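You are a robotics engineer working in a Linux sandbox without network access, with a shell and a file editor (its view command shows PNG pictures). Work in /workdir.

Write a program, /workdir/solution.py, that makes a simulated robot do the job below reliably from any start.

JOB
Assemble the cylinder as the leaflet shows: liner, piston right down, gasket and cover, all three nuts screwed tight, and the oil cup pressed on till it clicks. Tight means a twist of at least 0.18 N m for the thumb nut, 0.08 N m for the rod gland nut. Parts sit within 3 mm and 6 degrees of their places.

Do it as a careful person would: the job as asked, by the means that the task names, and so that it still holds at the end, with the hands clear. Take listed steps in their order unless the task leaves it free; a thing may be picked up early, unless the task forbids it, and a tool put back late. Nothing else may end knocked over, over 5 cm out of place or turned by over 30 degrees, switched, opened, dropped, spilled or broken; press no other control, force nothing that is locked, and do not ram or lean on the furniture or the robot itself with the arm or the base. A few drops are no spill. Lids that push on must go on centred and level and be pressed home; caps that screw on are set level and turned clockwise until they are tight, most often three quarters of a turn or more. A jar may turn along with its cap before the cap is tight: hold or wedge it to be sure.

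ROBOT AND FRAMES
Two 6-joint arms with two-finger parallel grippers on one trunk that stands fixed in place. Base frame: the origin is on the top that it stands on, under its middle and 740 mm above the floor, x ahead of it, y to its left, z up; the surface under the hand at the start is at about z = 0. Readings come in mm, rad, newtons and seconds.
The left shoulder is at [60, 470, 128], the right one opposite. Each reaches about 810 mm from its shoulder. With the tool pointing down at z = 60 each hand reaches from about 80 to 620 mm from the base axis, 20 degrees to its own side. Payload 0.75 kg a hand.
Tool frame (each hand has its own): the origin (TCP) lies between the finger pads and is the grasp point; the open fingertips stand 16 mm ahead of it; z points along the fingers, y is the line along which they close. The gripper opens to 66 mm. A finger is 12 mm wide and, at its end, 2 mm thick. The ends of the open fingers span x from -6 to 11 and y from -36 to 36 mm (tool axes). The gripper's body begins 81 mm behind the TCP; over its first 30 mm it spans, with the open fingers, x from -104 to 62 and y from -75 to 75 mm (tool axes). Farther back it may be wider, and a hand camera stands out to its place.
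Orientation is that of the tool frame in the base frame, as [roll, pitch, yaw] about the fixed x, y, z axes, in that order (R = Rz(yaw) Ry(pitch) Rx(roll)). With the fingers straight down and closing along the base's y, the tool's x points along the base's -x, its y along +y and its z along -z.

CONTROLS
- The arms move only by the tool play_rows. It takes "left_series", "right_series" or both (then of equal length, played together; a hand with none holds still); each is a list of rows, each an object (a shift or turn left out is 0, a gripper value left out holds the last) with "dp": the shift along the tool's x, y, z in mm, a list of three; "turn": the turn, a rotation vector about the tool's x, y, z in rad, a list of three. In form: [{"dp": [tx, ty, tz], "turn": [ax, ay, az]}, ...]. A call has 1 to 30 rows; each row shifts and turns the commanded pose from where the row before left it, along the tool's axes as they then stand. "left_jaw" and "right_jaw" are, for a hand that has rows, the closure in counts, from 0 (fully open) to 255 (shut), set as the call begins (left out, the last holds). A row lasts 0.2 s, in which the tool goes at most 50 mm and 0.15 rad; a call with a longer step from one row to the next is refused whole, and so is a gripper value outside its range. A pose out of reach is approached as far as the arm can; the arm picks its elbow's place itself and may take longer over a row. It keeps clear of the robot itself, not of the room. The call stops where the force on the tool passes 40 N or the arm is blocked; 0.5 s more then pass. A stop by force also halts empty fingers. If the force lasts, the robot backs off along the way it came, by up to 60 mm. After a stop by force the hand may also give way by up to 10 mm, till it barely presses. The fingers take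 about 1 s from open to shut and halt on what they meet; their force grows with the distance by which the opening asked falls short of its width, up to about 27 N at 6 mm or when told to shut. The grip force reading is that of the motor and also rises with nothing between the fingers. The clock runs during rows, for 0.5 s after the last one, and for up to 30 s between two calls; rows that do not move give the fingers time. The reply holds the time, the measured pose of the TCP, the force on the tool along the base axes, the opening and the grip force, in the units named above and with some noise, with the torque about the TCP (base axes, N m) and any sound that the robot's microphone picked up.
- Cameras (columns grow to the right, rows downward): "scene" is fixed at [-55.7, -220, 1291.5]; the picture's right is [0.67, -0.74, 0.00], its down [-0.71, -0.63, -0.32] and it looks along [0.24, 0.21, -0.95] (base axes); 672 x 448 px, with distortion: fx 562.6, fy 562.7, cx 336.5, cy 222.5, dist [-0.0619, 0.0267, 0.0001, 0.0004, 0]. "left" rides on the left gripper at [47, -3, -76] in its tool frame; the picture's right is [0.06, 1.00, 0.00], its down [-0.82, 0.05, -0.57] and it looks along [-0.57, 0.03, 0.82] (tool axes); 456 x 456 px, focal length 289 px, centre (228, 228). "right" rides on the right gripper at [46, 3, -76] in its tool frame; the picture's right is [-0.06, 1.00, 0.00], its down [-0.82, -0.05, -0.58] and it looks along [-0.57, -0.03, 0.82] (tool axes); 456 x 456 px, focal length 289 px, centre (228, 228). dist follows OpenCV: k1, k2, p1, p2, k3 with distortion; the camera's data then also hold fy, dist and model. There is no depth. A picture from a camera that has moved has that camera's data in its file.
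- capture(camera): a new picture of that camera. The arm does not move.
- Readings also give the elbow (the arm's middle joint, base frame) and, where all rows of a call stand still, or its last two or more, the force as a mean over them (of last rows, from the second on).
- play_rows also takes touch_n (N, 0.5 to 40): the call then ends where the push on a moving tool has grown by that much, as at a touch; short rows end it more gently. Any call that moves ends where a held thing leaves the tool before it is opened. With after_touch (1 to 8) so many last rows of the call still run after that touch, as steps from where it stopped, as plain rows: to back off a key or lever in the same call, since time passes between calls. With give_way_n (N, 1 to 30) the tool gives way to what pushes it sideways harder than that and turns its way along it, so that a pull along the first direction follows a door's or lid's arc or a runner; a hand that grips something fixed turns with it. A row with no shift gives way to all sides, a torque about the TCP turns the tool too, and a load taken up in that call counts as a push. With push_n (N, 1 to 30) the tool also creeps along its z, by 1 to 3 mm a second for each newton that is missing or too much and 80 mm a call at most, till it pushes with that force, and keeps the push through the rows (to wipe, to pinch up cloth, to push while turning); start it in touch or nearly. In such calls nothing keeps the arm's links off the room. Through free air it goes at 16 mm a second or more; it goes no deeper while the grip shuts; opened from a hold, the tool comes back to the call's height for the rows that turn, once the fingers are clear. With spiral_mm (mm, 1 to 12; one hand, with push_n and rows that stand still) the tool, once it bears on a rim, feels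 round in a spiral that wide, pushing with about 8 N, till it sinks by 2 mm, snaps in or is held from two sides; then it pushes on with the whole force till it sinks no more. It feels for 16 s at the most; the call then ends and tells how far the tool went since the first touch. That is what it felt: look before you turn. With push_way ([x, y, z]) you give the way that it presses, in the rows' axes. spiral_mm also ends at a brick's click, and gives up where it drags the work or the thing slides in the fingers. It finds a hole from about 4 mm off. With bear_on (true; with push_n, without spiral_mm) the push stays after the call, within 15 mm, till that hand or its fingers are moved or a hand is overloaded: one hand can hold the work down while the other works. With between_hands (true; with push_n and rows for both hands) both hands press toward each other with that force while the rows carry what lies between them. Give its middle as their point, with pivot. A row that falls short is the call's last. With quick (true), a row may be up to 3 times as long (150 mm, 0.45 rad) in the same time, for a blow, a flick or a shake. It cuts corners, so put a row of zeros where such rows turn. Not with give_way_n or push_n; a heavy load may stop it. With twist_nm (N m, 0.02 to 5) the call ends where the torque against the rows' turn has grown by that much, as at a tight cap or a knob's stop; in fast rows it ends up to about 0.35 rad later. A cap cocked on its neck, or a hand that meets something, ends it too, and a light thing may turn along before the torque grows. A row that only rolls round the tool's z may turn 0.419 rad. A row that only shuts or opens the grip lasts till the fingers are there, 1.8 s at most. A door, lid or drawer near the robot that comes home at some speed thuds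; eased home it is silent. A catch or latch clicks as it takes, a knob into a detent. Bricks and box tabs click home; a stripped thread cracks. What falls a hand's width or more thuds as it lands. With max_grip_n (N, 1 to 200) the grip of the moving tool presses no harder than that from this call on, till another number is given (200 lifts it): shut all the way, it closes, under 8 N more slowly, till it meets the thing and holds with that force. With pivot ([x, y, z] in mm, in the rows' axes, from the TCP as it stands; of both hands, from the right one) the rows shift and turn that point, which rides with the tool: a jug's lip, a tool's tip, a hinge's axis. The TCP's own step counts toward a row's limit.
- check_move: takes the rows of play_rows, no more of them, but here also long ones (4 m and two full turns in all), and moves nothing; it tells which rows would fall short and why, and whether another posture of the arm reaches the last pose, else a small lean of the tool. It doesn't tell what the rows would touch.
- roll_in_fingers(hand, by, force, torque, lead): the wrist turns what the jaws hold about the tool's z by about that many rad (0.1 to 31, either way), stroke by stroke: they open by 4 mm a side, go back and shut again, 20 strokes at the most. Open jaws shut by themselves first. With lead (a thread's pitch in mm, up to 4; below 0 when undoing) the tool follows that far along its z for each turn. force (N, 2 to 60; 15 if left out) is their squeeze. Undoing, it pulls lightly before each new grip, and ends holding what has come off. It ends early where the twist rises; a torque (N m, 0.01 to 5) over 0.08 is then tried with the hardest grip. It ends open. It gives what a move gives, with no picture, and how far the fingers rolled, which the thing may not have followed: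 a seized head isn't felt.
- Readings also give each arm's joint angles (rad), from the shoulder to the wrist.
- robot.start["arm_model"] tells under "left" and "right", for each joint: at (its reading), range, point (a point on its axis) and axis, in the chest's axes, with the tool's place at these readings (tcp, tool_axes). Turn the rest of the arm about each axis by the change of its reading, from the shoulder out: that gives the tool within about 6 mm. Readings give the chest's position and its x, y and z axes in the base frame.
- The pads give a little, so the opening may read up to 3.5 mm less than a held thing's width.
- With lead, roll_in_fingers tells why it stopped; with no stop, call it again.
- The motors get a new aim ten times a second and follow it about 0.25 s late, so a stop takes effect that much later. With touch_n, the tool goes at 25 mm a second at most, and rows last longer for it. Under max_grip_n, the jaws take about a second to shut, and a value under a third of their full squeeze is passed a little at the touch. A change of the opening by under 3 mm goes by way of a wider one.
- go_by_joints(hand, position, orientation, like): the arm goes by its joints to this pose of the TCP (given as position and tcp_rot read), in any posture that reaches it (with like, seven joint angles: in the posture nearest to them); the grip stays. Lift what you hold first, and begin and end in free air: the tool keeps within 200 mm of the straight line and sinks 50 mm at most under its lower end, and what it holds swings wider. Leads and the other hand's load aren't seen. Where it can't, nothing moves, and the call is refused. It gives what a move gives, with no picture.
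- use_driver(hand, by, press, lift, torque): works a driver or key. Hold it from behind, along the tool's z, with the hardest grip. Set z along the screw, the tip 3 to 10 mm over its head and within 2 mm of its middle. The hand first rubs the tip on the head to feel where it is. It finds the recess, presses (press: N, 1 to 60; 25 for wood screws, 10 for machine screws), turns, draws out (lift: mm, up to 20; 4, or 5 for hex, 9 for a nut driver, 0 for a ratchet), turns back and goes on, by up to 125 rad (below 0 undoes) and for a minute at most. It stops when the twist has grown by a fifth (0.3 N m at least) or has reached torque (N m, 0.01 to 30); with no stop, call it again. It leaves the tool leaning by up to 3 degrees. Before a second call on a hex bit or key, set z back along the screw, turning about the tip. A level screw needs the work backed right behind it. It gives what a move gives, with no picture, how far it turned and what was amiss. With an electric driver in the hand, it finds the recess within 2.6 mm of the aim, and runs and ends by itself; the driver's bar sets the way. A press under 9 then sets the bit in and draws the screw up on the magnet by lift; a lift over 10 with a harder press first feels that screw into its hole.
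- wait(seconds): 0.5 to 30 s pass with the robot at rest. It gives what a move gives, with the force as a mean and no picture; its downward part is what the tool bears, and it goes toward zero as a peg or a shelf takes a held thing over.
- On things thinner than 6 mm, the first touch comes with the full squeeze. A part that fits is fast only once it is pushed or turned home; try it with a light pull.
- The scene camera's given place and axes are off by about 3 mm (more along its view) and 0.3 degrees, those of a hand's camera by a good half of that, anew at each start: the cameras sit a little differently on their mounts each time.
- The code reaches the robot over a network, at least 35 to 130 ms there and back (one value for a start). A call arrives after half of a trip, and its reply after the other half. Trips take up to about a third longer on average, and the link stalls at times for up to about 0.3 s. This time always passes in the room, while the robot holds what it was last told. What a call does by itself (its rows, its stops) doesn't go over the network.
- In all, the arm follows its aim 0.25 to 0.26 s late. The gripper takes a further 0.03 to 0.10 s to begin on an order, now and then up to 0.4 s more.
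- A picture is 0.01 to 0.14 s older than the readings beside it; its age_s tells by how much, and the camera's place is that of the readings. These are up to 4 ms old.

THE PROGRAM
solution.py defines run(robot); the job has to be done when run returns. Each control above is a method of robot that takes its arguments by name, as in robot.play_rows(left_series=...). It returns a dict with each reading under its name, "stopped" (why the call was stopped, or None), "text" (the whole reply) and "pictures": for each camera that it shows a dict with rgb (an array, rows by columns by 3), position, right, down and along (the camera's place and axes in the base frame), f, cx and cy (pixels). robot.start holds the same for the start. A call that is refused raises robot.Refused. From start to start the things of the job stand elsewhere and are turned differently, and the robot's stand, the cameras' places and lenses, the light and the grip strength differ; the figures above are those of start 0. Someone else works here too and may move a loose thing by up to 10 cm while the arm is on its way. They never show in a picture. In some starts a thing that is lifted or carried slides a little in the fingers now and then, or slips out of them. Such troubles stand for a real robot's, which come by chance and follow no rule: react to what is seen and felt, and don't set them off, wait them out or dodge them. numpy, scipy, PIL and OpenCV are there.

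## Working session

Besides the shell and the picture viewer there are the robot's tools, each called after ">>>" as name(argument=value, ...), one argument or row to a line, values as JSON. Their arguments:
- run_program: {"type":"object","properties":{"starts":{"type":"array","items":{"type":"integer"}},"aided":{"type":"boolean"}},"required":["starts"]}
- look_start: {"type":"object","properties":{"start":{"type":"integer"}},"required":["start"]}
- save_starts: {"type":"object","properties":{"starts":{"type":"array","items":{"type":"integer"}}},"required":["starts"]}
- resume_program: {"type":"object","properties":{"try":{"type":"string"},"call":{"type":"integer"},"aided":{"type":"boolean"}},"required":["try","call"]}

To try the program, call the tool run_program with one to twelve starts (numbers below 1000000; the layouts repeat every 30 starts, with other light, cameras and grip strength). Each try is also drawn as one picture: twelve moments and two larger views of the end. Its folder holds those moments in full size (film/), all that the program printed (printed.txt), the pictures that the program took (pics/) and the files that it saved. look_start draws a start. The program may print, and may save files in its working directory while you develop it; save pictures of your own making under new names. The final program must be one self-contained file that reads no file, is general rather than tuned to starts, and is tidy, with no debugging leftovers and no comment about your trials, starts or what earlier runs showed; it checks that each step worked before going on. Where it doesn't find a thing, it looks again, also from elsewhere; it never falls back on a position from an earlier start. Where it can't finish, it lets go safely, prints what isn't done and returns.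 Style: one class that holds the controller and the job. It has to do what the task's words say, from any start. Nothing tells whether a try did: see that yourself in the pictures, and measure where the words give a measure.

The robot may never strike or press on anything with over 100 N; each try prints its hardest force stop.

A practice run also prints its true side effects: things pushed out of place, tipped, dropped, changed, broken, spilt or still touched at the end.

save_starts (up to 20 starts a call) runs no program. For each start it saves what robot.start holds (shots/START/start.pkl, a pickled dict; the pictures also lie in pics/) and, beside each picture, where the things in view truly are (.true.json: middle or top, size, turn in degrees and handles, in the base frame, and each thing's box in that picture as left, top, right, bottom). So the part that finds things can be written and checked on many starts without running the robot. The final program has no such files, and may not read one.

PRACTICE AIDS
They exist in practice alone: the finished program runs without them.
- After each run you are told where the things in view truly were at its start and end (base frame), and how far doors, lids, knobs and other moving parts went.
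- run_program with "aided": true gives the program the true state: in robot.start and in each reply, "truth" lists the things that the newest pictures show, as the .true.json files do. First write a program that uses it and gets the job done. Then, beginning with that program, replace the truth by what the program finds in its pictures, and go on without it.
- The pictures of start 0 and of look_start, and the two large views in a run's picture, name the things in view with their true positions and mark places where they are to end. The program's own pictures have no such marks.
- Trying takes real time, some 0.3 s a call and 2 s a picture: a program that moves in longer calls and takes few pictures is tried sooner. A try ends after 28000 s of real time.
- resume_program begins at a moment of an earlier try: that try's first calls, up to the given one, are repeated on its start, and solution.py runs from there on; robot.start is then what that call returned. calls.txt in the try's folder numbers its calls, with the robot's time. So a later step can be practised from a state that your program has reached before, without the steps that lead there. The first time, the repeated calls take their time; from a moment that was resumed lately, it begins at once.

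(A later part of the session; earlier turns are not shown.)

```bash
cd /workdir && cat src/d_kinematics.py src/e_parts.py src/f_moving.py
```

```text
# ---------------------------------------------------------------------------- arm kinematics

JOINTS = [0, 1, 3, 4, 5, 6]
# What sets the true tool off from the read one: joint offsets, sag of shoulder and elbow, two link
# lengths, shift and lean of the arm's foot, shift and turn of the hand. These are their spreads.
ERROR_SPREADS = np.r_[[DEG] * 3, [3 * DEG] * 3, [0.7 * DEG] * 2, 2, 2,
                      7, 7, 3, [0.3 * DEG] * 2, [1.2] * 3, [0.3 * DEG] * 3]


def forward(arm, joints, lengths=None):
    """The tool's pose and the elbow's place at these joint readings."""
    upper, fore = arm.lengths[:2] if lengths is None else np.moveaxis(lengths, -1, 0)
    waist, shoulder, elbow, roll, pitch, spin = np.moveaxis(joints * arm.senses, -1, 0)
    at_elbow = shift(arm.shoulder) @ about(Z, waist) @ about(Y, shoulder + arm.bend) @ along(Z, upper)
    at_wrist = at_elbow @ about(Y, elbow - arm.bend) @ along(Z, fore) @ about(Z, roll)
    return at_wrist @ about(Y, pitch) @ about(Z, spin) @ along(Z, arm.lengths[2]), at_elbow[..., :3, 3]


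def backward(arm, pose):
    """The joint readings for a read pose; the arm is stretched toward one out of its reach."""
    upper, fore, hand = arm.lengths
    wrist = pose[..., :3, 3] - hand * pose[..., :3, 2] - arm.shoulder
    span = np.linalg.norm(wrist, axis=-1)
    fold = np.arccos(np.clip((span ** 2 - upper ** 2 - fore ** 2) / (2 * upper * fore), -1, 1))
    waist = np.arctan2(wrist[..., 1], wrist[..., 0])
    lean = np.arccos(wrist[..., 2] / span) - np.arctan2(fore * np.sin(fold), upper + fore * np.cos(fold))
    rest = about(Y, -lean - fold) @ about(Z, -waist) @ pose
    return arm.senses * np.stack([
        waist, lean - arm.bend, fold + arm.bend, np.arctan2(rest[..., 1, 2], rest[..., 0, 2]),
        tilt(rest), np.arctan2(rest[..., 2, 1], -rest[..., 2, 0])], -1)


def stretch(arm, joints):
    """How far out the wrist is, in units of half a metre; the shoulder's load goes with it."""
    return (arm.lengths[0] * np.sin(joints[..., 1:2] + arm.bend)
            + arm.lengths[1] * np.sin(joints[..., 1:2] + joints[..., 2:3])) / 500


def lead(arm, joints, slack):
    """How far the aims lie from the joints; slack runs from -1 to 1 across each joint's dead band."""
    return slack * dead_band(arm, joints) - stretch(arm, joints) * [0, 0.5 * DEG, 0, 0, 0, 0]


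def dead_band(arm, joints):
    """The half widths of the joints' friction, taken on the small side so as never to overshoot."""
    return (np.array([0.07, 0.05, 0.18, 0.06, 0.09, 0.07]) + stretch(arm, joints) * [0, 0.58, 0, 0, 0, 0]) * DEG


def true_pose(arm, joints, errors=None):
    """Where the tool truly is at these joint readings."""
    errors = arm.errors if errors is None else errors
    bent = joints + errors[..., :6]
    bent[..., 1:3] += errors[..., 6:8] * (stretch(arm, joints) - 1)
    tool = forward(arm, bent, arm.lengths[:2] + errors[..., 8:10])[0]
    foot = shift(arm.shoulder + errors[..., 10:13]) @ turn(errors[..., 13:15] @ [X, Y]) @ shift(-arm.shoulder)
    return foot @ tool @ shift(errors[..., 15:18]) @ turn(errors[..., 18:21])


def solve(arm, pose):
    """The joint readings at which the tool truly has this pose."""
    joints = backward(arm, pose) - arm.errors[:6]
    for _ in range(4):
        ideal = forward(arm, joints + arm.errors[:6])[0]
        joints = backward(arm, pose @ inverse(true_pose(arm, joints)) @ ideal) - arm.errors[:6]
    return joints


def leeway(arm, joints):
    """The angle left to a joint limit, a straight elbow or wrist, or a shoulder so unloaded that it has play."""
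    fold = joints[..., 2] - arm.bend + min(arm.errors[2], 0)
    limits = np.minimum(joints - arm.ranges[:, 0], arm.ranges[:, 1] - joints).min(-1)
    load = stretch(arm, joints)[..., 0]
    return np.min([limits - 0.08, fold - 0.27, joints[..., 4] - 0.3, 1.5 * (load - 0.25)], axis=0)


def spaced(arm, route):
    """Close joint readings along a route, and how far the tool has gone or turned at each."""
    fine = np.vstack([route[:1]] + [np.linspace(a, b, 31)[1:] for a, b in zip(route, route[1:])])
    poses = forward(arm, fine)[0]
    steps = twist(poses[:-1], poses[1:])
    lengths = np.maximum(np.linalg.norm(steps[:, :3], axis=1), 290 * np.linalg.norm(steps[:, 3:], axis=1))
    return fine, np.r_[0, np.cumsum(lengths + 1e-6)]


def resampled(fine, gone, marks):
    """The joint readings of a spaced route at these distances from its start."""
    return np.stack([np.interp(marks, gone, column) for column in fine.T], 1)


def calibrate(arm):
    """Fits the arm's errors to its sightings of the casting, most closely to those in the latest posture."""
    joints = np.array([s.joints for s in arm.sightings])
    seen = np.array([s.seen for s in arm.sightings])
    casting = np.array([s.casting for s in arm.sightings])
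    apart = np.linalg.norm((joints - joints[-1]) * [3, 3, 2, 1, 1, 0.5], axis=1)
    age = np.arange(len(joints))[::-1]
    slack = 0.04 + 0.3 * np.tanh(apart) + 0.1 * np.tanh(age / 3)
    whiten = np.array([np.linalg.inv(np.linalg.cholesky(s.scatter + np.diag([k ** 2] * 3 + [(k / 200) ** 2] * 3)))
                       for s, k in zip(arm.sightings, slack)])
    probes = np.vstack([np.zeros(len(ERROR_SPREADS)), np.diag(ERROR_SPREADS) * 1e-3])
    for round_ in range(5):
        misses = twist(casting, true_pose(arm, joints, (arm.errors + probes)[:, None]) @ arm.mount @ seen)
        misses = np.einsum("nij,knj->kni", whiten, misses)
        trust = 1 / np.sqrt(1 + (misses[0] ** 2).sum(1) / 25 * (round_ > 1))
        misses = (misses * trust[:, None]).reshape(len(probes), -1)
        rates = (misses[1:] - misses[0]) / 1e-3
        normal = rates @ rates.T + np.eye(len(rates))
        arm.errors = arm.errors - ERROR_SPREADS * np.linalg.solve(
            normal, rates @ misses[0] + arm.errors / ERROR_SPREADS)
    arm.doubts = (np.linalg.cholesky(np.linalg.inv(normal)) * ERROR_SPREADS[:, None]).T


# ---------------------------------------------------------------------------- the parts

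def hold(height, width, bite, lean=180, yaws=(0,)):
    """A way to hold a part: at this height and across this width, the fingertips reaching bite mm past it,
    the tool leaning by up to lean degrees from the part's axis and turned to one of the yaws. With a bite
    below 0 the fingertips go on from there till they feel the ground."""
    return Record(frame=along(Z, height) @ about(Z, np.pi / 2), height=height, width=width, bite=bite,
                  yaws=np.array(yaws) * DEG,
                  leans=[angle * DEG for angle in range(-165, 181, 15) if abs(angle) <= lean])


def pinch(thickness):
    """The hold on a plate's long side, across its thickness."""
    way = hold(0, thickness, 5, 75, (0, 180))
    way.frame = shift([21, 0, thickness / 2]) @ about(Y, np.pi / 2) @ about(Z, np.pi / 2)
    return way


def part(name, form, seat, hover, entry, caught, holds, release=0.0, lean=45, twist=0.0):
    """seat: its place on the casting. hover, entry, caught, release: the heights above the seat at which it clears
    what stands about, begins to go in, is surely in, and must be let go. It is fitted in the first of the holds,
    the tool leaning by up to lean degrees. twist: the torque that makes a nut tight."""
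    is_round = abs(form.high[0] - form.high[1]) < 1
    return Record(name=name, form=form, seat=np.array(seat, float), hover=hover, entry=entry, caught=caught,
                  holds=holds, release=release, lean=lean * DEG, twist=twist, round=is_round,
                  spins=about(Z, np.arange(24) * 15 * DEG if is_round else np.array([0, np.pi])),
                  bulk=7.0 if form is PISTON else form.high[2] / 2, pose=None, last_seen=None, fitted=False)


def parts_list():
    """The parts in the order in which the leaflet has them fitted."""
    return [part("liner", LINER, (0, 0, 14), 78, 56.1, 25, [hold(at, 37.7, 7) for at in (49, 28, 9)], release=20),
            part("piston", PISTON, (0, 0, 14), 78, 56.1, 8,
                 [hold(88, 8, 8, 105), *[hold(at, 8, 4, 105) for at in (65, 45, 28)]]),
            part("gasket", GASKET, (0, 0, 70.1), 60, 17.1, 12,
                 [hold(1, 56, 5, 45), hold(1, 56, -4, 15), pinch(2)], release=7.5),
            part("cover", COVER, (0, 0, 72.1), 62, 41.4, 4,
                 [hold(14.5, 21.6, 4.5, 30, range(0, 180, 15)), hold(4.5, 56, 2.7), pinch(6.7)]),
            *[part("thumb nut", THUMB_NUT, (*stud, 79.3), 32, 7.9, 6.9,
                   [hold(19, 25.4, 5), hold(17, 25.4, 3)], lean=0, twist=0.18) for stud in STUDS],
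            part("gland nut", GLAND_NUT, (0, 0, 91), 44, 22.5, 6,
                 [hold(10, 24.2, 4.5), hold(7.5, 24.2, 2.5)], lean=0, twist=0.08),
            part("oil cup", OIL_CUP, (*NIPPLE, 48.5), 46, 8.4, 10, [hold(21, 19.5, 5)], lean=15)]


def grasps(arm, item, spare):
    """The ways in which this arm may hold a part, each with the part's pose in the tool; the open fingers
    stand spare mm wider than it."""
    found = []
    for way in item.holds:
        way = Record(**vars(way), gap=min(way.width + spare, FULL_GAP))
        for lean, yaw in itertools.product(way.leans, way.yaws):
            pad = [-arm.errors[15] if item.twist and lean == 0 else 2.5, 0, FINGERTIP - way.bite]
            tool = way.frame @ about(Z, yaw) @ about(Y, -lean) @ DOWN @ inverse(shift(pad))
            found.append(Record(arm=arm, hold=way, lean=lean, grip=inverse(tool),
                                fits=way.height == item.holds[0].height and abs(lean) <= item.lean))
    return found


def resting(item, places, turns):
    """The part's poses when it rests on these places in these turns."""
    poses = turns @ along(Z, -item.bulk)
    return shift(places) @ along(Z, -carry(poses, np.vstack(item.form.blocks))[..., 2].min(-1)) @ poses


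def jaw_counts(gap):
    return int(np.clip(round(255 * (1 - gap / FULL_GAP)), 0, 255))


# ---------------------------------------------------------------------------- the controller

STAND_OFF = 55.0    # how far from a part the hand begins to close in on it
LIFT = 35.0         # how high a part is raised before it is carried off
SPIN_LIMIT = 2.85   # how far the wrist rolls to either side
Setback = RuntimeError


class CylinderAssembly:
    """The controller of both arms and the job."""

    def __init__(self, robot):
        self.robot = robot
        self.parts = parts_list()
        self.casting = None
        self.board = None
        self.leaflet = None
        self.heard = set()
        self.random = np.random.default_rng(0)
        self.arms = [self.make_arm(side, robot.start) for side in ("left", "right")]
        self.note(robot.start)
        for arm in self.arms:
            self.find_mount(arm, robot.start["pictures"][arm.side])

    # ------------------------------------------------------------------------ moving

    @staticmethod
    def make_arm(side, start):
        """An arm's build, what is known of its errors, and what it holds."""
        model = start["arm_model"][side]
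        points = np.array([*np.array(model["point"])[[1, 3, 5]], model["tcp"]])
        upper = points[1] - points[0]
        sense = np.sign(model["axis"][0][2])
        return Record(side=side, shoulder=points[0] + start["chest position"],
                      lengths=np.linalg.norm(np.diff(points, axis=0), axis=1),
                      bend=np.arctan2(upper @ np.cross(model["axis"][1], Z), upper[2]) - model["at"][1],
                      senses=np.array([sense, 1, 1, sense, 1, sense]), ranges=np.array(model["range"])[JOINTS],
                      errors=np.zeros(len(ERROR_SPREADS)), doubts=np.diag(ERROR_SPREADS), sightings=[],
                      slack=np.zeros(6), mount_score=-1.0, parked=False, held=None, hold=None, grip=None)

    def note(self, reply):
        """Takes over the readings of a reply."""
        for arm in self.arms:
            pose = shift(reply[f"{arm.side}_position"])
            pose[:3, :3] = Rotation.from_euler("xyz", reply[f"{arm.side}_tcp_rot"]).as_matrix()
            arm.joints = backward(arm, pose)
            arm.gap = reply[f"{arm.side}_finger_gap"]
            arm.force = np.array(reply[f"{arm.side}_force"])
        if "snap" in str(reply.get("heard")):
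            self.heard.add("snap")
        return reply

    @staticmethod
    def tool(arm):
        return true_pose(arm, arm.joints)

    def follow(self, arm, path, gap=None, rest=1, **options):
        """Plays a path of joint readings, leading each joint by its friction; tells why it stopped."""
        if gap is not None:
            options[f"{arm.side}_jaw"] = jaw_counts(gap)
        for first in range(0, len(path), 30 - rest):
            points = np.vstack([arm.joints, path[first:first + 30 - rest]])
            bands, slacks = dead_band(arm, points), [arm.slack]
            for step, band in zip(np.diff(points, axis=0), bands[1:]):
                slacks.append(np.clip(slacks[-1] + step * [1, 8, 4, 1, 1, 1] / band, -1, 1))
            poses = forward(arm, points + lead(arm, points, np.array(slacks)))[0]
            rows = [{"dp": step[:3].tolist(), "turn": step[3:].tolist()}
                    for step in twist(np.eye(4), inverse(poses[:-1]) @ poses[1:])]
            reply = self.note(self.robot.play_rows(
                **{f"{arm.side}_series": rows + [{"dp": [0, 0, 0]}] * rest}, **options))
            moved = arm.joints - points[0]
            if reply["stopped"] or "out of reach" in reply["text"]:
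                arm.slack = np.zeros(6)
                return reply["stopped"] or "out of reach"
            arm.slack = np.clip(slacks[-1] + (points[-1] - arm.joints) / bands[-1], -1, 1)
            sliding = (abs(moved) > 0.15 * DEG) & (slacks[-1] * (points[-1] - points[-2]) > 0)
            arm.slack[sliding] = np.sign(slacks[-1][sliding])
        return None

    def glide(self, arm, pose, pace=12.0, **options):
        """Moves the tool along a straight line, by about pace mm a row."""
        start = self.tool(arm)
        by = twist(start, pose)
        count = int(np.ceil(max(np.linalg.norm(by[:3]) / pace, np.linalg.norm(by[3:]) / 0.08, 1)))
        path = solve(arm, twisted(start, np.outer(np.arange(1, count + 1) / count, by)))
        return self.follow(arm, path, **options)

    def steer(self, arm, frame, by, **options):
        """Makes a small twist of a frame fixed in the tool, sparing a joint that would have to reverse."""
        here = self.tool(arm) @ frame
        weights = 1 / np.array([0.3, 0.3, 1.2, 0.5 * DEG, 0.5 * DEG, 0.3 * DEG])
        rates = twist(here, true_pose(arm, arm.joints + 1e-5 * np.eye(6)) @ frame) * weights / 1e-5
        choices = []
        for spared in ((), (1,), (2,)):
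            step, used = np.zeros(6), np.setdiff1d(range(6), spared)
            step[used] = np.linalg.lstsq(rates[used].T, by * weights, rcond=None)[0]
            crossing = abs(np.sign(step) - arm.slack) * (step != 0) * dead_band(arm, arm.joints)
            doubt = np.minimum(0.4 * crossing, 3 * abs(step))[1:3, None] * rates[1:3]
            choices.append((((step @ rates - by * weights) ** 2).sum() + (doubt ** 2).sum(), step))
        step = min(choices, key=lambda choice: choice[0])[1]
        count = int(np.linalg.norm(by[:3]) / 4) + 1
        return self.follow(arm, arm.joints + np.outer(np.arange(1, count + 1) / count, step), rest=0, **options)

    def set_gap(self, arm, gap, **options):
        self.note(self.robot.play_rows(**{f"{arm.side}_series": [{"dp": [0, 0, 0]}] * 2,
                                          f"{arm.side}_jaw": jaw_counts(gap)}, **options))

    def fixtures(self):
        """The shapes and poses of all that is known but the parts."""
        fixed = [(POST, np.eye(4))] + [(ARM_BASE, shift(arm.shoulder * [1, 1, 0])) for arm in self.arms]
        if self.board is not None:
            fixed += [(CASTING, self.casting)] + [(form, self.board) for form in (BOARD, REST_BLOCKS, WALL)]
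        if self.leaflet is not None:
            fixed.append((LEAFLET, self.leaflet))
        return fixed

    def under(self, point):
        """The place on the table, the board or the casting that lies under a point."""
        column = np.c_[np.tile(point[:2], (120, 1)), np.arange(120) + 0.5]
        inside = np.min([depth_outside(form, pose, column) for form, pose in (
            (BOARD, self.board), (GASKET_REST, self.board), (CASTING, self.casting))], axis=0) < 0
        return np.r_[point[:2], (column[:, 2] + 0.5)[inside].max(initial=0)]

    def standing(self, but=None):
        """The shapes and poses of the parts that are known and not in a hand."""
        return [(item.form, item.pose) for item in self.parts
                if item.pose is not None and item is not but and all(arm.held is not item for arm in self.arms)]

    def missing(self):
        return [item for item in self.parts if item.pose is None]

    def floor(self):
        """The height that the hands keep above while some part may be anywhere."""
        return max([BOARD_TOP + item.form.high[2] for item in self.missing()], default=0)

    def clearance(self, arm, joints, gap, load=None, but=None):
        """The least distance of hand, forearm and load (a shape and its pose in the tool) from anything."""
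        tools = true_pose(arm, joints)
        spheres = hand_spheres(gap)
        if load is not None:
            spheres = np.vstack([spheres, np.pad(carry(load[1], load[0].edges[::2, :3]), ((0, 0), (0, 1)))])
        points = carry(tools, spheres[:, :3])
        forearm = np.linspace(points[:, len(hand_spheres(gap)) - 1], forward(arm, joints)[1], 5, axis=1)[:, 1:]
        points = np.concatenate([points, forearm], 1)
        radii = np.r_[spheres[:, 3], [45] * 4]
        flat = points.reshape(-1, 3)
        distance = flat[:, 2] - (self.floor() if but is None else 0)
        for form, pose in self.fixtures() + self.standing(but):
            corners = carry(pose, np.vstack(form.blocks))
            near = ((flat > corners.min(0) - 75) & (flat < corners.max(0) + 75)).all(1)
            distance[near] = np.minimum(distance[near], depth_outside(form, pose, flat[near]))
        return (distance.reshape(len(joints), -1) - radii).min(1)

    def travel(self, arm, goal, gap=None, homing=False):
        """Takes the arm to these joint readings."""
        if not self.try_travel(arm, goal, gap, homing):
            raise Setback("no clear way for the arm")

    def try_travel(self, arm, goal, gap, homing=False):
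        """Takes the arm to these joint readings on the shortest way found that is clear; tells if there is one."""
        for other in self.arms:
            if other is not arm and not other.parked and not homing:
                self.park(other)
        width = arm.gap if gap is None else max(gap, arm.gap)
        for margin, detours in ((22, 0), (22, 60), (13, 0), (13, 120), (6, 120)):
            route = self.find_route(arm, goal, width, margin, detours)
            if route is not None:
                break
        else:
            return False
        arm.parked = False
        fine, gone = spaced(arm, route)
        count = int(gone[-1] / 32) + 1
        speeds = np.r_[0.4, np.ones(count), 0.6, 0.25] if count > 1 else np.ones(2)
        stopped = self.follow(arm, resampled(fine, gone, np.cumsum(speeds) / speeds.sum() * gone[-1]), gap)
        if stopped:
            raise Setback(f"the arm was stopped on its way: {stopped}")
        return True

    def park(self, arm):
        """Takes the hand out to its side, clear of the work and of the scene camera's view."""
        side = np.sign(arm.shoulder[1])
        pose = shift(arm.shoulder + [200, -side * 40, 100]) @ about(Z, -side * 0.4) @ DOWN
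        self.travel(arm, backward(arm, pose), None if arm.held else FULL_GAP, homing=True)
        arm.parked = True

    def find_route(self, arm, goal, gap, margin, detours):
        """A chain of joint readings that keeps a margin, which may dwindle toward both ends."""
        load = (arm.held.form, arm.grip) if arm.held else None
        ends = np.array([arm.joints, goal])
        tools = true_pose(arm, ends)
        least = self.clearance(arm, ends, gap, load) - 1.5

        def is_clear(joints):
            away = twist(tools[:, None], true_pose(arm, joints))
            wanted = np.minimum((least[:, None] + 0.12 * np.linalg.norm(away[..., :3], axis=2)).min(0), margin)
            return self.clearance(arm, joints, gap, load) >= wanted

        lifts = np.array([along(Z, up) @ tools @ along(Z, -back) for up, back in (
            (0, 25), (0, 60), (25, 0), (50, 0), (80, 0), (120, 0), (170, 0))]).reshape(-1, 4, 4)
        noise = self.random.normal([0, -0.8, 0.2, 0, 0, 0], [0.5, 0.6, 0.8, 0.3, 0.8, 0.3], (detours, 6))
        between = ends[0] + self.random.uniform(-0.2, 1.2, (detours, 1)).clip(0, 1) * (ends[1] - ends[0])
        stops = np.vstack([solve(arm, lifts), between + np.geomspace(0.05, 0.7, detours)[:, None] * noise])
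        stops = stops[leeway(arm, stops) > -0.05]
        stops = np.vstack([ends, stops[is_clear(stops)]])
        costs = np.linalg.norm((stops[:, None] - stops) * [6, 6, 4, 2, 2, 1], axis=2) + 0.1
        checked = set()
        for _ in range(150):
            before = dijkstra(costs, indices=0, return_predecessors=True)[1]
            if before[1] < 0:
                return None
            chain = [1]
            while chain[0]:
                chain.insert(0, before[chain[0]])
            for leg in set(zip(chain, chain[1:])) - checked:
                fine, gone = spaced(arm, stops[list(leg)])
                if not is_clear(resampled(fine, gone, np.linspace(0, gone[-1], int(gone[-1] / 10) + 3))).all():
                    costs[leg] = np.inf
                    break
                checked.add(leg)
            else:
                return stops[chain]
        return None
```

```bash
cd /workdir && cat src/g_looking.py src/h_planning.py
```

```text
    # ------------------------------------------------------------------------ looking

    def find_mount(self, arm, picture):
        """Finds where the hand's camera sits from where the fingers show in its picture."""
        view = make_view(picture)
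        view.pose = inverse(forward(arm, arm.joints)[0]) @ view.pose
        fingers = max((fit([view], [finger_edges(arm.gap)], shift(start), stiffness([5] * 3 + [1e-4] * 3), (9, 5, 3, 2))
                       for start in itertools.product((-4, -2, 0, 2, 4), (-2, 0, 2), (-3, 0, 3))), key=evidence)
        if fingers.score > arm.mount_score:
            arm.mount, arm.mount_score = inverse(fingers.pose) @ view.pose, fingers.score

    def look(self, arm):
        """A picture from the hand, which also serves to correct the arm's readings."""
        before = arm.joints
        self.note(self.robot.wait(seconds=0.5))
        arm.slack = np.clip(arm.slack + (before - arm.joints) / dead_band(arm, before), -1, 1)
        view = make_view(self.robot.capture(camera=arm.side)["pictures"][arm.side])
        view.joints, view.pose = arm.joints, arm.mount
        view.free = cv2.dilate(silhouette(view, finger_blocks(arm.gap)), np.ones((5, 5))) == 0
        view.pose = self.tool(arm) @ arm.mount
        view.gauge = self.gauge(arm, view)
        view.pose = self.tool(arm) @ arm.mount
        return view

    def gauge(self, arm, view):
        """Finds the casting in the view, from afar with its board, and corrects the arm's errors or, if the
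        casting has been pushed, its place."""
        over = np.linalg.norm(twist(self.casting, self.tool(arm))[:2]) < 70 and len(arm.sightings) > 2
        forms = [CASTING] if over else [CASTING, displaced(BOARD, inverse(self.casting) @ self.board)]
        doubts = twist(self.casting, true_pose(arm, arm.joints, arm.errors + arm.doubts) @ arm.mount
                       @ inverse(view.pose) @ self.casting)
        prior = np.linalg.inv(4 * doubts.T @ doubts + np.diag([0.6 ** 2] * 3 + [0.003 ** 2] * 3))
        held = [(arm.held.form, self.tool(arm) @ arm.grip)] if arm.held else []
        practised = len(arm.sightings) > 2
        reaches = (6, 4, 2.5) if practised else (12, 8, 5, 3, 2.5)
        found = fit([view], forms, self.casting, prior, reaches, self.standing() + held)
        if found.score < 0.7 and found.count > 70:
            prior = np.linalg.inv(np.linalg.inv(prior) + np.diag([10, 10, 0, 0, 0, 0.05]) ** 2)
            astray = practised and found.score < 0.55
            tries = [match(view, CASTING, self.casting @ about(Z, yaw * DEG), 60)
                     for yaw in (range(-56, 57, 7) if astray else [0])]
            starts = [pose for _, pose in leading(tries, 3)]
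            if astray and found.count > 150:
                starts.append(getattr(spot_casting(view, [CASTING]), "pose", self.casting))
            fits = []
            for start in starts:
                blockers = held + [(form, self.carried(pose, start)) for form, pose in self.standing()]
                start = fit([view], [CASTING], start, prior, (10, 6), blockers).pose
                fits.append(fit([view], forms[:1] if practised else forms, start, prior, (12, 8, 5, 3, 2.5),
                                blockers, self.casting))
            wider = max(fits, key=evidence)
            if wider.score > max(found.score + 0.08, 0.68) and wider.count > 70:
                found = wider
                if practised:
                    self.move_casting(twisted(self.casting, twist(self.casting, found.pose) * [1, 1, 0, 0, 0, 1]))
        if found.score > 0.63 and found.count > (30 if practised else 150):
            arm.sightings.append(Record(
                joints=arm.joints, seen=inverse(view.pose) @ found.pose, casting=self.casting,
                scatter=np.linalg.inv(found.information / 3 + stiffness([100] * 3 + [1] * 3))))
            calibrate(arm)
        return found

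    def carried(self, pose, casting):
        """A part's pose once the casting has been pushed to a new place."""
        local = inverse(self.casting) @ pose
        return casting @ local if abs(local[:2, 3]).max() < 58 else pose

    def move_casting(self, pose):
        """Notes a new place of the casting, and of the parts on it."""
        for item in self.parts:
            if item.pose is not None:
                item.pose = self.carried(item.pose, pose)
        self.casting = pose

    def see_grip(self, arm):
        """Measures how the held part sits in the fingers."""
        item, view = arm.held, self.look(arm)
        view = Record(**{**vars(view), "pose": arm.mount, "free": np.ones_like(view.free), "blockers": [
            (shape(*(piece(corners=block) for block in finger_blocks(arm.gap))), np.eye(4))]})
        pads = (arm.grip @ arm.hold.frame)[:3, 3]
        lever = np.eye(6)
        lever[:3, 3:] = -np.cross(pads - arm.grip[:3, 3], np.eye(3)).T
        wobble = np.array([0.2, 0.2, 1.5] if item.twist else [0.6, 3, 1.5]) * DEG
        prior = lever.T @ stiffness([2, 0.3, 2, *wobble]) @ lever
        found = fit([view], [item.form], arm.grip, prior, (8, 5, 3, 2.5))
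        if found.score < 0.7:
            prior = lever.T @ stiffness([4, 0.5, 4, DEG, 6 * DEG, 3 * DEG]) @ lever
            starts = [shift(pads + slide) @ about(Y, angle) @ shift(-pads) @ arm.grip
                      for slide in (0 * Z, 5 * Z, 5 * X, -5 * X) for angle in np.arange(-2, 3) * 10 * DEG]
            slid = max((fit([view], [item.form], start, prior, (10, 6, 4, 2.5)) for start in starts), key=evidence)
            found = slid if slid.score > found.score + 0.08 else found
        if found.score > 0.6:
            arm.grip = found.pose
        return found

    def screens(self, item):
        """What may hide a part; it is taken a little lower, so as not to hide a flush edge."""
        return [(form, along(Z, -1.5) @ pose) for form, pose in [(CASTING, self.casting), *self.standing(item)]]

    def sight(self, arm, item, rise=0.7):
        """Measures a part afresh in a new picture, given how far its height is in doubt; tells if it was seen."""
        lean = DEG if tilt(item.pose) > DEG else 0.05 * DEG
        view, screens = self.look(arm), self.screens(item)
        prior = stiffness([4, 4, rise] + [np.inf] * 3) + stiffness(
            [np.inf] * 3 + [lean, lean, 1e-3 if item.round else 0.05], item.pose)
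        found = fit([view], [item.form], item.pose, prior, (10, 6, 3, 2.5), screens)
        if found.score < 0.68:
            start = match(view, item.form, item.pose, 45)[1]
            found = max(found, fit([view], [item.form], start, prior, (6, 3, 2.5), screens), key=evidence)
        if found.score > 0.57 and found.count > 15:
            item.pose = found.pose
            return True
        return False

    def on_seat(self, item, views):
        """The best fit of a part over its seat, as high as it may be caught; the lowest where they fit alike."""
        seat, screens = self.seat(item), self.screens(item)
        prior = stiffness([0.4, 0.4, 0.4, DEG, DEG, 1e-3 if item.round else DEG])
        fits = [fit(views, [item.form], along(Z, height) @ seat, prior, (8, 5, 3, 2.5), screens)
                for height in np.arange(0, item.entry + 4, 2.5)]
        best = max(fits, key=evidence)
        return fits[0] if fits[0].count > 15 and fits[0].score > best.score - 0.05 else best

    def settled(self, item, views, pose):
        """The part's best fit near a pose; it is taken to stand flat on the ground unless it plainly doesn't."""
        middle = along(Z, item.bulk)
        place = (pose @ middle)[:3, 3]
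        views, screens = showing(views, place), self.screens(item)
        nudges = turn(np.array([0 * X, X, -X, Y, -Y]) * min(0.2, 6 / item.form.high[2]))
        best = max((fit(views, [item.form], start, loose(item, start, 4), (5, 3, 2.5), screens)
                    for start in pose @ middle @ nudges @ inverse(middle)), key=evidence)
        if tilt(pose) < 20 * DEG:
            flat = shift(self.under(place)) @ swing(pose[:3, 2], Z) @ shift(-pose[:3, 3]) @ pose
            flat = fit(views, [item.form], flat, LEVEL, (5, 3, 2.5), screens)
            if flat.score > best.score - 0.03:
                return flat.pose
        if item.name in ("liner", "gasket") and tilt(best.pose) > np.pi / 2:
            return best.pose @ middle @ DOWN @ inverse(middle)
        return best.pose

    def heaps(self, views, count):
        """The places where the views show something that is not accounted for."""
        known = [thing for thing in self.fixtures() + self.standing() if thing[0] is not BOARD and thing[0] is not WALL]
        return [self.under(place) for place in clutter(views, known, self.board, count)]

    def has_room(self, item, pose):
        """Whether the part can have this pose, or would be sunk in the table or in another thing."""
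        points = carry(pose, item.form.edges[:, :3])
        middle = (pose @ along(Z, item.bulk))[None, :3, 3]
        return (points[:, 2].min() > -6 and all(depth_outside(*thing, points).min() > -6 for thing in self.fixtures())
                and all(depth_outside(*thing, points).min() > -2 and depth_outside(*thing, middle) > 4
                        for thing in self.standing()))

    def locate(self, views, hints=()):
        """Looks in the views for the missing parts, first as standing, then in any way and closely."""
        for upright, spare in ((True, 6), (False, 2)):
            kinds = {item.name: item for item in self.missing() if not upright or item.last_seen is None}.values()
            if not kinds:
                continue
            least = 0.73 if upright else 0.6 if hints or len(kinds) == 1 else 0.7
            finds = [(identify(views, item, place, attitudes(item, upright), self.screens(item)), item.name)
                     for place in [*hints, *self.heaps(views, len(kinds) + spare)] for item in kinds]
            for found, name in sorted(finds, key=lambda find: -evidence(find[0])):
                item = next((item for item in self.missing() if item.name == name), None)
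                if item and found.score > least and found.count > 40 and self.has_room(item, found.pose):
                    item.pose = self.settled(item, views, found.pose)
                    if not upright or tilt(item.pose) > 0.01:
                        self.examine(item, views)

    def examine(self, item, views):
        """Looks closely at a part just found, tries every way in which it may lie, and drops a false find."""
        middle = carry(item.pose, [Z * item.bulk])[0]
        views, screens = showing(views + self.views_of(middle, [200, 200]), middle), self.screens(item)
        own = fit(views, [item.form], item.pose, loose(item, item.pose, 4), (5, 3, 2.5), screens)
        other = identify(views, item, self.under(middle), attitudes(item, False), screens)
        best = other if other.score > own.score + 0.02 and evidence(other) > evidence(own) else own
        item.pose = self.settled(item, views, best.pose) if best.score > 0.58 else None

    def views_of(self, point, distances, arm=None, steep=40 * DEG, aim=30 * DEG):
        """Pictures of a point from different sides, taken by the given or else the nearer hand."""
        arm = arm or min(self.arms, key=lambda arm: np.linalg.norm(arm.shoulder - point))
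        views = []
        for distance in distances:
            eyes = [view.pose[:3, 3] for view in views]
            goals = (self.viewpoint(arm, point, distance + extra, steep, eyes, aim) for extra in (0, 40, 80, 140))
            if any(goal is not None and self.try_travel(arm, goal, FULL_GAP) for goal in goals):
                views.append(self.look(arm))
        return views

    def overview(self, arm):
        """Pictures of this arm's side of the work area."""
        side = np.sign(arm.shoulder[1])
        return [view for x, y, steep in ((0, 200, 20), (100, 200, 25), (30, 280, 20)) for view in self.views_of(
            carry(self.board, [(x, side * y, 0)])[0], [340], arm, steep * DEG, 15 * DEG)]

    def survey(self):
        """Finds casting and leaflet, gauges both arms on the casting, and finds the parts."""
        for arm in self.arms:
            self.park(arm)
            if arm.mount_score < 0.85:
                self.find_mount(arm, self.robot.capture(camera=arm.side)["pictures"][arm.side])
        scene = make_view(self.robot.capture(camera="scene")["pictures"]["scene"])
        found = max((spot_casting(view, [CASTING, BOARD]) for view in (
            scene, make_view(self.robot.start["pictures"]["scene"]))), key=lambda found: found.score)
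        if found.score < 0.55:
            raise Setback("the casting is not in sight")
        self.casting = self.board = found.pose
        self.leaflet = spot_leaflet([scene], self.casting).pose
        views = []
        for arm in self.arms[::-1]:
            taken = self.views_of(self.casting[:3, 3] + 40 * Z, [260, 210, 210], arm, 45 * DEG)
            while len(arm.sightings) < 3 and len(taken) < 7:
                taken += self.views_of(self.casting[:3, 3] + 40 * Z, [300, 240], arm, 35 * DEG)
            if len(arm.sightings) < 2:
                raise Setback(f"the {arm.side} hand's camera does not find the casting")
            taken += self.overview(arm)
            for view in taken:
                view.pose = true_pose(arm, view.joints) @ arm.mount
            views += taken
        self.leaflet = fit(views, [LEAFLET], self.leaflet, LEVEL, (12, 8, 5, 3), [(CASTING, self.casting)]).pose
        self.search(views)

    def search(self, views):
        """Finds the missing parts in these views, or else in closer ones of what is not accounted for."""
        visited = []
        self.locate(views)
        while self.missing() and len(visited) < 3:
            places = [place for place in self.heaps(views, 6)
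                      if all(np.linalg.norm(place - seen) > 40 for seen in visited)]
            if not places:
                break
            visited.append(places[0])
            self.locate(views + self.views_of(places[0] + 10 * Z, [200, 200]), places[:1])

    def find_again(self, item):
        """Looks for a part on its seat, around where it was last seen, everywhere, and on the casting."""
        views = []
        if item.last_seen is not None:
            place = self.under(item.last_seen)
            views = self.views_of(place, [230, 230])
            found = self.on_seat(item, views)
            if found.score > 0.75 and found.count > 40 and np.linalg.norm(place - self.seat(item)[:3, 3]) < 100:
                item.pose = found.pose
            self.locate(views, [place])
            if item.pose is None:
                views += self.views_of(place, [340, 340], steep=20 * DEG, aim=15 * DEG)
                self.locate(views)
        if item.pose is None:
            views += [view for arm in self.arms for view in self.overview(arm) + self.views_of(
                self.casting[:3, 3] - 90 * X, [300], arm, 20 * DEG, 15 * DEG)]
            self.search(views)
        if item.pose is None:
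            for arm in self.arms:
                views += self.views_of(self.casting[:3, 3] + 30 * Z, [230, 230], arm)
            spots = carry(self.casting, np.vstack([0 * Z, ring(45, 0, count=8)[:, :3]]))
            self.locate(views, [self.under(spot) for spot in spots])
        if item.pose is None:
            raise Setback(f"the {item.name} is not to be found")

    # ------------------------------------------------------------------------ planning

    def strain(self, arm, poses, gap, but=None, room=1.5, spin=0.0):
        """A cost for each series of tool poses (... x n x 4 x 4), infinite if it cannot be taken."""
        series = poses.reshape(-1, *poses.shape[-3:])
        cost = np.full(len(series), np.inf)
        slant = 0.45 if but is None or but.round else 0.8
        plausible = np.flatnonzero((series[:, 0, 2, 2] < -0.45) & (abs(series[:, 0, 2, 1]) < slant))
        for first in range(0, len(plausible), 400):
            chosen = plausible[first:first + 400]
            joints = solve(arm, series[chosen].reshape(-1, 4, 4)).reshape(len(chosen), -1, 6)
            free = leeway(arm, joints).min(1)
            able = (free > 0) & (abs(np.diff(joints, axis=1)).max((1, 2), initial=0) < 1.2)
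            if able.any():
                joints = joints[able]
                clear = self.clearance(arm, joints.reshape(-1, 6), gap, but=but).reshape(len(joints), -1).min(1)
                wrist = joints[:, 0, 3] ** 2 + (joints[:, 0, 5] * arm.senses[5] - spin) ** 2
                cost[chosen[able]] = np.where(
                    clear > room, 3 * np.exp(-free[able] / 0.12) + 3 * np.exp(-clear / 4) + 0.15 * wrist, np.inf)
        return cost.reshape(poses.shape[:-3])

    def pick_costs(self, item, grasp, poses):
        """The costs of taking up, or setting down, a part that has these poses."""
        tools = poses @ inverse(grasp.grip)
        ways = np.stack([tools @ along(Z, -back) for back in (0, 20, STAND_OFF)] + [along(Z, LIFT) @ tools], -3)
        awkward = 2 * (1 + tools[..., 2, 2]) + 3 * (grasp.hold.bite < 0)
        return self.strain(grasp.arm, ways, grasp.hold.gap, item) + awkward

    def fit_costs(self, item, grasp):
        """The costs of fitting a part, for each of the turns that it may have on its seat."""
        tools = self.seat(item) @ item.spins @ inverse(grasp.grip)
        ways = np.stack([along(Z, height) @ tools for height in np.linspace(item.release, item.hover, 3)], -3)
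        return 2 * self.strain(grasp.arm, ways, min(grasp.hold.width + 8, FULL_GAP), item, room=0.5,
                               spin=-5.0 if item.twist else 0.0) + 2 * abs(grasp.lean) - 1.5 * bool(item.twist)

    def free_places(self, item):
        """Poses in which the part may be let go for a new grip, their costs, and the index of the one that each
        comes to rest in. A part that is far from upright may also be laid down, or let fall over."""
        spots = carry(self.board, [(x, y, 0) for x in (-150, -50, 15, 80) for y in (-270, -200, -130, 130, 200, 270)])
        spots = np.array([self.under(spot) for spot in spots])
        spots = spots[np.argsort(np.linalg.norm(spots - item.pose[:3, 3], axis=1))]
        radius = item.form.high[0] + 12
        things = [thing for thing in self.fixtures() + self.standing(item) if thing[0] is not BOARD]
        spots = [spot for spot in spots if all(self.under(spot + radius * way)[2] == spot[2] for way in (X, Y, -X, -Y))
                 and all(depth_outside(form, pose, spot[None] + 3 * Z) > radius + 20 for form, pose in things)]
        headings = about(Z, np.arange(12) * 30 * DEG)
        turns = np.eye(4)[None] if item.round else headings
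        ends = np.arange(len(turns))
        if tilt(item.pose) > 40 * DEG:
            spots = spots[:7]
            tilts = (90, 120) if item.round else (40,)
            ends = np.r_[ends, np.tile(np.arange(12) + item.round, len(tilts))]
            turns = np.vstack([turns, *(headings @ about(Y, angle * DEG) for angle in tilts)])
        places = resting(item, np.reshape(spots, (-1, 1, 3)), turns).reshape(-1, 4, 4)
        ends = np.add.outer(np.arange(len(spots)) * len(turns), ends).ravel()
        corners = carry(places[ends], np.vstack(item.form.blocks))
        room = np.min([depth_outside(form, pose, corners.reshape(-1, 3)) for form, pose in things], axis=0)
        room = room.reshape(corners.shape[:2]).min(1)
        tolls = 4 + 3 * (ends != np.arange(len(ends))) + 20 * np.exp(-room / 10)
        return places, np.where(room > 4, tolls, np.inf), ends

    def plan(self, item):
        """The first step of the best way to the part's seat: a grasp, the part's pose as that grasp takes
        it, and a place to set it down at for a new grip (None if it can go straight to its seat)."""
        for spare in (22, 9):
            options = [grasp for arm in self.arms for grasp in grasps(arm, item, spare)]
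            taking = np.array([self.pick_costs(item, grasp, item.pose @ item.spins) for grasp in options])
            if taking.min() < np.inf:
                break
        fitting = np.array([self.fit_costs(item, grasp).min() if grasp.fits else np.inf for grasp in options])
        onward = fitting
        if (taking.min(1) + fitting).min() > 7:
            places, tolls, ends = self.free_places(item)
            places = places[:, None] @ item.spins[::2 if item.round else 1]
            table = np.array([self.pick_costs(item, grasp, places) for grasp in options])
            for _ in range(3):
                via = table + (tolls + (table.min(2) + onward[:, None]).min(0)[ends])[:, None]
                onward = np.minimum(fitting, via.min((1, 2), initial=np.inf))
        best = np.argmin(taking.min(1) + onward)
        if taking[best].min() + onward[best] == np.inf:
            self.lose(item)
            raise Setback(f"no hand can get at the {item.name}")
        place = None if onward[best] == fitting[best] else places.reshape(-1, 4, 4)[via[best].argmin()]
        return options[best], item.pose @ item.spins[taking[best].argmin()], place

    def viewpoint(self, arm, point, distance, steep, unlike=(), aim=30 * DEG):
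        """Joint readings from which the hand's camera sees a point, if possible from a new side; steep and
        aim are the line of sight's angles to the vertical and to the fingers."""
        yaws, leans = (grid.ravel() for grid in np.meshgrid(np.arange(24) * 15 * DEG, np.arange(-25, 40, 12) * DEG))
        target = arm.mount[:3, 3] + distance * np.array([-np.sin(aim), 0, np.cos(aim)])
        tools = shift(point) @ about(Z, yaws) @ about(Y, -leans) @ DOWN @ shift(-target)
        cost = self.strain(arm, tools[:, None], FULL_GAP, room=20) + 2 * (leans + aim - steep) ** 2
        eyes = (tools @ arm.mount)[:, :3, 3]
        for eye in unlike:
            cost += 3 * np.exp(-np.linalg.norm(unit(eyes - point) - unit(eye - point), axis=1) / 0.4)
        return solve(arm, tools[cost.argmin()]) if cost.min() < np.inf else None

    def seat(self, item):
        return self.casting @ shift(item.seat)

    def height(self, item, pose, aside=3.5):
        """How high a part with this pose is over its seat; infinite if it is not upright over it."""
        miss = twist(self.seat(item), pose)
        turned = not item.round and abs(np.sin(miss[5])) > 0.1
        return np.inf if np.linalg.norm(miss[:2]) > aside or tilt(pose) > 10 * DEG or turned else miss[2]
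```

```bash
cd /workdir && cat src/i_handling.py
```

```text
    # ------------------------------------------------------------------------ handling

    def approach(self, arm, frame, goal, end=0.0, tolerance=0.6, way=-Z):
        """Brings a frame fixed in the tool along a way till it is end mm short of the goal, and never
        backs, since the joints jump where they reverse; tells if it arrived within the tolerance."""
        for _ in range(25):
            miss = twist(self.tool(arm) @ frame, goal)
            left = miss[:3] @ way - end
            aside = miss[:3] - (miss[:3] @ way) * way
            off = max(np.linalg.norm(aside), 40 * abs(miss[5]))
            if left < 1 and off < tolerance:
                return left > -2.5
            if left < -1.2:
                return False
            step = np.clip(0.35 * left + 0.3, 0.2, 7)
            stopped = self.steer(arm, frame, np.r_[0.7 * aside + step * way, 0.6 * miss[3:]])
            if stopped:
                raise Setback(f"the hand was stopped: {stopped}")
        return False

    def sink(self, arm, frame, goal, end, pace):
        """Lowers a frame fixed in the tool toward end mm above the goal, till the hand or what it holds bears
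        on something; tells the height."""
        before = np.inf
        for _ in range(60):
            miss = twist(self.tool(arm) @ frame, goal)
            left = -miss[2] - end
            if left < 0.7 or arm.force[2] > (8 if before - left < 1 else 13):
                break
            before = left
            if self.steer(arm, frame, np.r_[0.4 * miss[:2], -min(pace, 0.6 * left + 0.3), 0.4 * miss[3:]]):
                break
        if arm.held:
            self.check_hold(arm)
        return -twist(self.tool(arm) @ frame, goal)[2]

    @staticmethod
    def holds_part(arm):
        """Whether the fingers stand as wide as the part that they should hold."""
        return arm.held is not None and -5 < arm.gap - arm.hold.width < 3

    def check_hold(self, arm):
        if not self.holds_part(arm):
            raise Setback(f"the {arm.held.name} is not in the fingers")

    @staticmethod
    def lose(item):
        """Marks a part as one that has to be found again."""
        item.last_seen, item.pose = item.pose[:3, 3], None

    def take(self, item, grasp, pose):
        """Closes a hand on a part."""
        arm, relative, item.pose = grasp.arm, inverse(grasp.grip), pose
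        pads = along(Z, FINGERTIP - grasp.hold.bite)
        self.travel(arm, solve(arm, item.pose @ relative @ along(Z, -STAND_OFF)), FULL_GAP)
        for tolerance in (1.0, 1.2, 1.5, 2.0):
            if not self.sight(arm, item):
                self.lose(item)
                raise Setback(f"the {item.name} is not where it was")
            tool = item.pose @ relative
            self.glide(arm, tool @ along(Z, -32), gap=grasp.hold.gap)
            self.approach(arm, pads, tool @ pads, 16, 2.0, tool[:3, 2])
            if self.sight(arm, item) and np.linalg.norm(twist(tool, item.pose @ relative)[:3]) < 4:
                tool = item.pose @ relative
                if self.approach(arm, pads, tool @ pads, 0, tolerance, tool[:3, 2]):
                    break
            self.glide(arm, self.tool(arm) @ along(Z, -45))
        else:
            raise Setback(f"the hand does not settle on the {item.name}")
        if grasp.hold.bite < 0:
            self.sink(arm, pads, tool @ pads, -10, 1.2)
        self.set_gap(arm, 0)
        arm.held, arm.hold, arm.grip = item, grasp.hold, inverse(self.tool(arm)) @ item.pose
        arm.grip[1, 3] -= (arm.grip @ grasp.hold.frame)[1, 3]
        self.check_hold(arm)

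    def let_go(self, arm, gap):
        """Opens the fingers and draws them off the part."""
        self.set_gap(arm, min(gap, FULL_GAP))
        if arm.held:
            arm.held.pose, arm.held = self.tool(arm) @ arm.grip, None
        self.glide(arm, self.tool(arm) @ along(Z, -26), 6)
        self.glide(arm, self.tool(arm) @ along(Z, -24), gap=FULL_GAP)

    def set_down(self, arm, place):
        """Sets the held part down at a place."""
        item = arm.held
        self.travel(arm, solve(arm, along(Z, LIFT) @ place @ inverse(arm.grip)))
        self.see_grip(arm)
        self.check_hold(arm)
        self.approach(arm, arm.grip, place, 6, 3.0)
        self.sink(arm, arm.grip, place, -2.5, 2)
        self.let_go(arm, arm.hold.width + 14)
        item.pose = place
        if tilt(place) > 0.01 or not self.sight(arm, item):
            self.lose(item)

    def insert(self, arm, item):
        """Carries the held part over its seat and lowers it till it has gone in, or bears on its thread."""
        self.heard.clear()
        self.see_grip(arm)
        costs = self.fit_costs(item, Record(arm=arm, hold=arm.hold, grip=arm.grip, lean=0))
        if costs.min() == np.inf or item.twist and tilt(DOWN @ arm.grip) > 4 * DEG:
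            raise Setback(f"the {item.name} sits askew in the fingers")
        spin = item.spins[costs.argmin()]
        self.travel(arm, solve(arm, along(Z, item.hover) @ self.seat(item) @ spin @ inverse(arm.grip)))
        for tolerance in (0.8, 0.7, 0.6, 0.8, 1.0):
            self.check_hold(arm)
            self.see_grip(arm)
            self.approach(arm, arm.grip, self.seat(item) @ spin, item.entry + 11, 2.0)
            self.see_grip(arm)
            goal = self.seat(item) @ spin
            if self.approach(arm, arm.grip, goal, item.entry + 2, tolerance):
                height = self.sink(arm, arm.grip, goal, item.entry - 6, 2)
                self.see_grip(arm)
                if height < item.entry - 4:
                    self.sink(arm, arm.grip, goal, item.release or -3, 4)
                if "snap" in self.heard or self.has_caught(arm, item):
                    return
            self.glide(arm, along(Z, item.entry + 22) @ goal @ inverse(arm.grip), 6)
        raise Setback(f"the {item.name} does not go in")

    def has_caught(self, arm, item):
        """Whether the held part has gone in. A nut is given a first turn, which is undone if it does not take."""
        height = self.height(item, self.tool(arm) @ arm.grip, 2 if item.twist else 6)
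        if not item.twist or height > item.caught + 2:
            return height < item.caught
        start = arm.joints[5] * arm.senses[5]
        self.roll(arm, SPIN_LIMIT, 0.08)
        self.see_grip(arm)
        if self.height(item, self.tool(arm) @ arm.grip) < item.caught:
            return True
        self.roll(arm, start, 0.2)
        return False

    def roll(self, arm, end, torque, pace=0.41):
        """Rolls the wrist, gently at first, toward an angle; tells if it was stopped by this torque."""
        angle = end - arm.joints[5] * arm.senses[5]
        marks = np.cumsum(np.minimum(0.05 * 1.4 ** np.arange(29), pace))
        steps = np.sign(angle) * np.diff(np.r_[0, marks[marks < abs(angle)], abs(angle)])
        rows = [{"turn": [0, 0, step]} for step in steps.tolist()]
        reply = self.note(self.robot.play_rows(**{f"{arm.side}_series": rows}, twist_nm=torque))
        arm.slack[5] = np.sign(angle) * arm.senses[5]
        return "torque" in str(reply["stopped"])

    def centre_on(self, arm, item):
        """Centres the open fingers on a nut that is on its thread."""
        tips = shift([-arm.errors[15], -arm.errors[16], FINGERTIP])
        goal = np.r_[self.seat(item)[:2, 3], item.pose[2, 3] + item.holds[0].height - item.holds[0].bite]
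        for _ in range(6):
            here = self.tool(arm) @ tips
            miss = twist(here, shift(goal) @ swing(here[:3, 2], -Z) @ shift(-here[:3, 3]) @ here)
            if np.linalg.norm(miss[:2]) < 0.9 and -2 < miss[2] < 3:
                break
            self.steer(arm, tips, np.r_[0.7 * miss[:2], 0 if -1 < miss[2] < 2.5 else 0.6 * miss[2], 0.5 * miss[3:]])

    def regrip(self, arm, item):
        """Opens, turns the hand back and shuts it on the nut again; tells the nut's height."""
        self.set_gap(arm, item.holds[0].width + 6.5)
        for _ in range(3):
            self.centre_on(arm, item)
            stalled = self.roll(arm, -SPIN_LIMIT, 0.1)
            height = self.height(item, item.pose) if self.sight(arm, item, 2.0) else np.inf
            if height == np.inf:
                self.lose(item)
                raise Setback(f"the {item.name} is not on its thread")
            if not stalled:
                break
        self.centre_on(arm, item)
        self.set_gap(arm, 0)
        return height

    def screw(self, arm, item):
        """Runs a nut that has caught its thread down stroke by stroke, and then tightens it slowly: well past
        the torque that it needs, or by less if the fingers slip first."""
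        item.pose, arm.held = self.tool(arm) @ arm.grip, None
        strokes, stalled = 0, False
        while self.regrip(arm, item) > 2 or not stalled:
            if strokes == 16:
                raise Setback(f"the {item.name} does not run down its thread")
            strokes, stalled = strokes + 1, self.roll(arm, SPIN_LIMIT, 0.08)
        for margin in (0.09, 0.06, 0.035, 0.015):
            if self.roll(arm, arm.joints[5] * arm.senses[5] + 0.9, item.twist + margin, 0.05):
                return
            self.regrip(arm, item)
        raise Setback(f"the {item.name} does not get tight")

    def press(self, arm, item):
        """Presses the cup down on its nipple till it clicks."""
        for force in (10, 14, 18, 24):
            if "snap" in self.heard:
                return
            self.note(self.robot.play_rows(**{f"{arm.side}_series": [{"dp": [0, 0, 0]}] * 6}, push_n=force,
                                           push_way=(-self.tool(arm)[2, :3]).tolist()))
            arm.slack = np.zeros(6)
        if "snap" not in self.heard:
            raise Setback(f"the {item.name} does not click")

    def check_seat(self, arm, item):
        """Looks whether a part sits in its place, if need be from other sides."""
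        item.pose, views = self.seat(item), [self.look(arm)]
        for distances in ([190, 230], [270, 200], []):
            found = self.on_seat(item, views)
            miss = np.linalg.norm(twist(self.seat(item), found.pose)[:3])
            if found.score > 0.64 and found.count > 15 and miss < 2.8 and tilt(found.pose) < 4 * DEG:
                item.pose = found.pose
                return
            views += self.views_of(self.seat(item)[:3, 3] + Z * item.form.high[2], distances, arm, 35 * DEG)
        self.lose(item)
        raise Setback(f"the {item.name} does not sit in its place")

    # ------------------------------------------------------------------------ the job

    def bring(self, item):
        """Brings a part onto its seat, by way of new grips if need be; tells the arm that then holds it,
        or None if the part has fallen into its place."""
        for _ in range(6):
            if item.pose is None:
                self.find_again(item)
            height = self.height(item, item.pose)
            made_fast = item.twist or item.form is OIL_CUP and "snap" not in self.heard
            if height < 2.5 and not made_fast:
                return None
            grasp, pose, place = self.plan(item)
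            arm = grasp.arm
            self.take(item, grasp, pose)
            if made_fast and height < item.caught:
                return arm
            self.glide(arm, along(Z, max(LIFT, item.hover - height)) @ item.pose @ inverse(arm.grip), 6)
            self.check_hold(arm)
            if place is None:
                self.insert(arm, item)
                return arm
            self.set_down(arm, place)
        raise Setback(f"the {item.name} does not come to stand within reach")

    def install(self, item):
        """Fits a part, makes it fast and checks it."""
        arm = self.bring(item)
        if arm:
            if item.twist:
                self.screw(arm, item)
            elif item.form is OIL_CUP:
                self.press(arm, item)
            self.let_go(arm, arm.hold.width + 8)
            self.check_seat(arm, item)
        item.fitted = True

    def recover(self):
        """After a setback, sets down what a hand holds, and brings the hands up clear of everything."""
        for arm in self.arms:
            if arm.parked:
                continue
            item = arm.held
            if self.holds_part(arm):
                self.glide(arm, along(Z, np.clip(150 - (self.tool(arm) @ arm.grip)[2, 3], 0, 90)) @ self.tool(arm), 8)
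            if self.holds_part(arm):
                self.see_grip(arm)
                places, tolls, _ = self.free_places(item)
                places = np.vstack([item.pose[None], places])[:, None] @ item.spins
                costs = self.pick_costs(item, Record(arm=arm, hold=arm.hold, grip=arm.grip), places)
                costs += np.r_[20 * (tilt(item.pose) > 3 * DEG), tolls][:, None]
                self.set_down(arm, places.reshape(-1, 4, 4)[costs.argmin()])
            else:
                self.let_go(arm, arm.gap + 10)
                if item:
                    self.lose(item)
            self.glide(arm, along(Z, np.clip(140 - self.tool(arm)[2, 3], 0, 90)) @ self.tool(arm))

    def withdraw(self, arm):
        """Leaves the hand empty and out at its side."""
        if not arm.parked:
            self.park(arm)
        if arm.held:
            pose = self.tool(arm) @ arm.grip
            self.set_down(arm, resting(arm.held, self.under(pose[:3, 3]), shift(-pose[:3, 3]) @ pose))
            self.park(arm)

    def attempt(self, step, *arguments, tries=6):
        """Runs a step, and again after each setback; tells if it succeeded."""
        for _ in range(tries):
            try:
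                step(*arguments)
                return True
            except (Setback, ValueError, self.robot.Refused) as trouble:
                print(f"Setback: {trouble}.")
                if step != self.recover and self.casting is not None:
                    self.attempt(self.recover, tries=3)
        return False

    def run(self):
        """Fits the parts in their order, stops at one that cannot be fitted, and tells how far it got."""
        if self.attempt(self.survey, tries=2):
            for item in self.parts:
                if not self.attempt(self.install, item):
                    break
        for arm in self.arms:
            self.attempt(self.withdraw, arm, tries=2)
        left = [item.name for item in self.parts if not item.fitted]
        print("Not done: " + ", ".join(left) + "." if left else "The cylinder is assembled.")


def run(robot):
    CylinderAssembly(robot).run()
```

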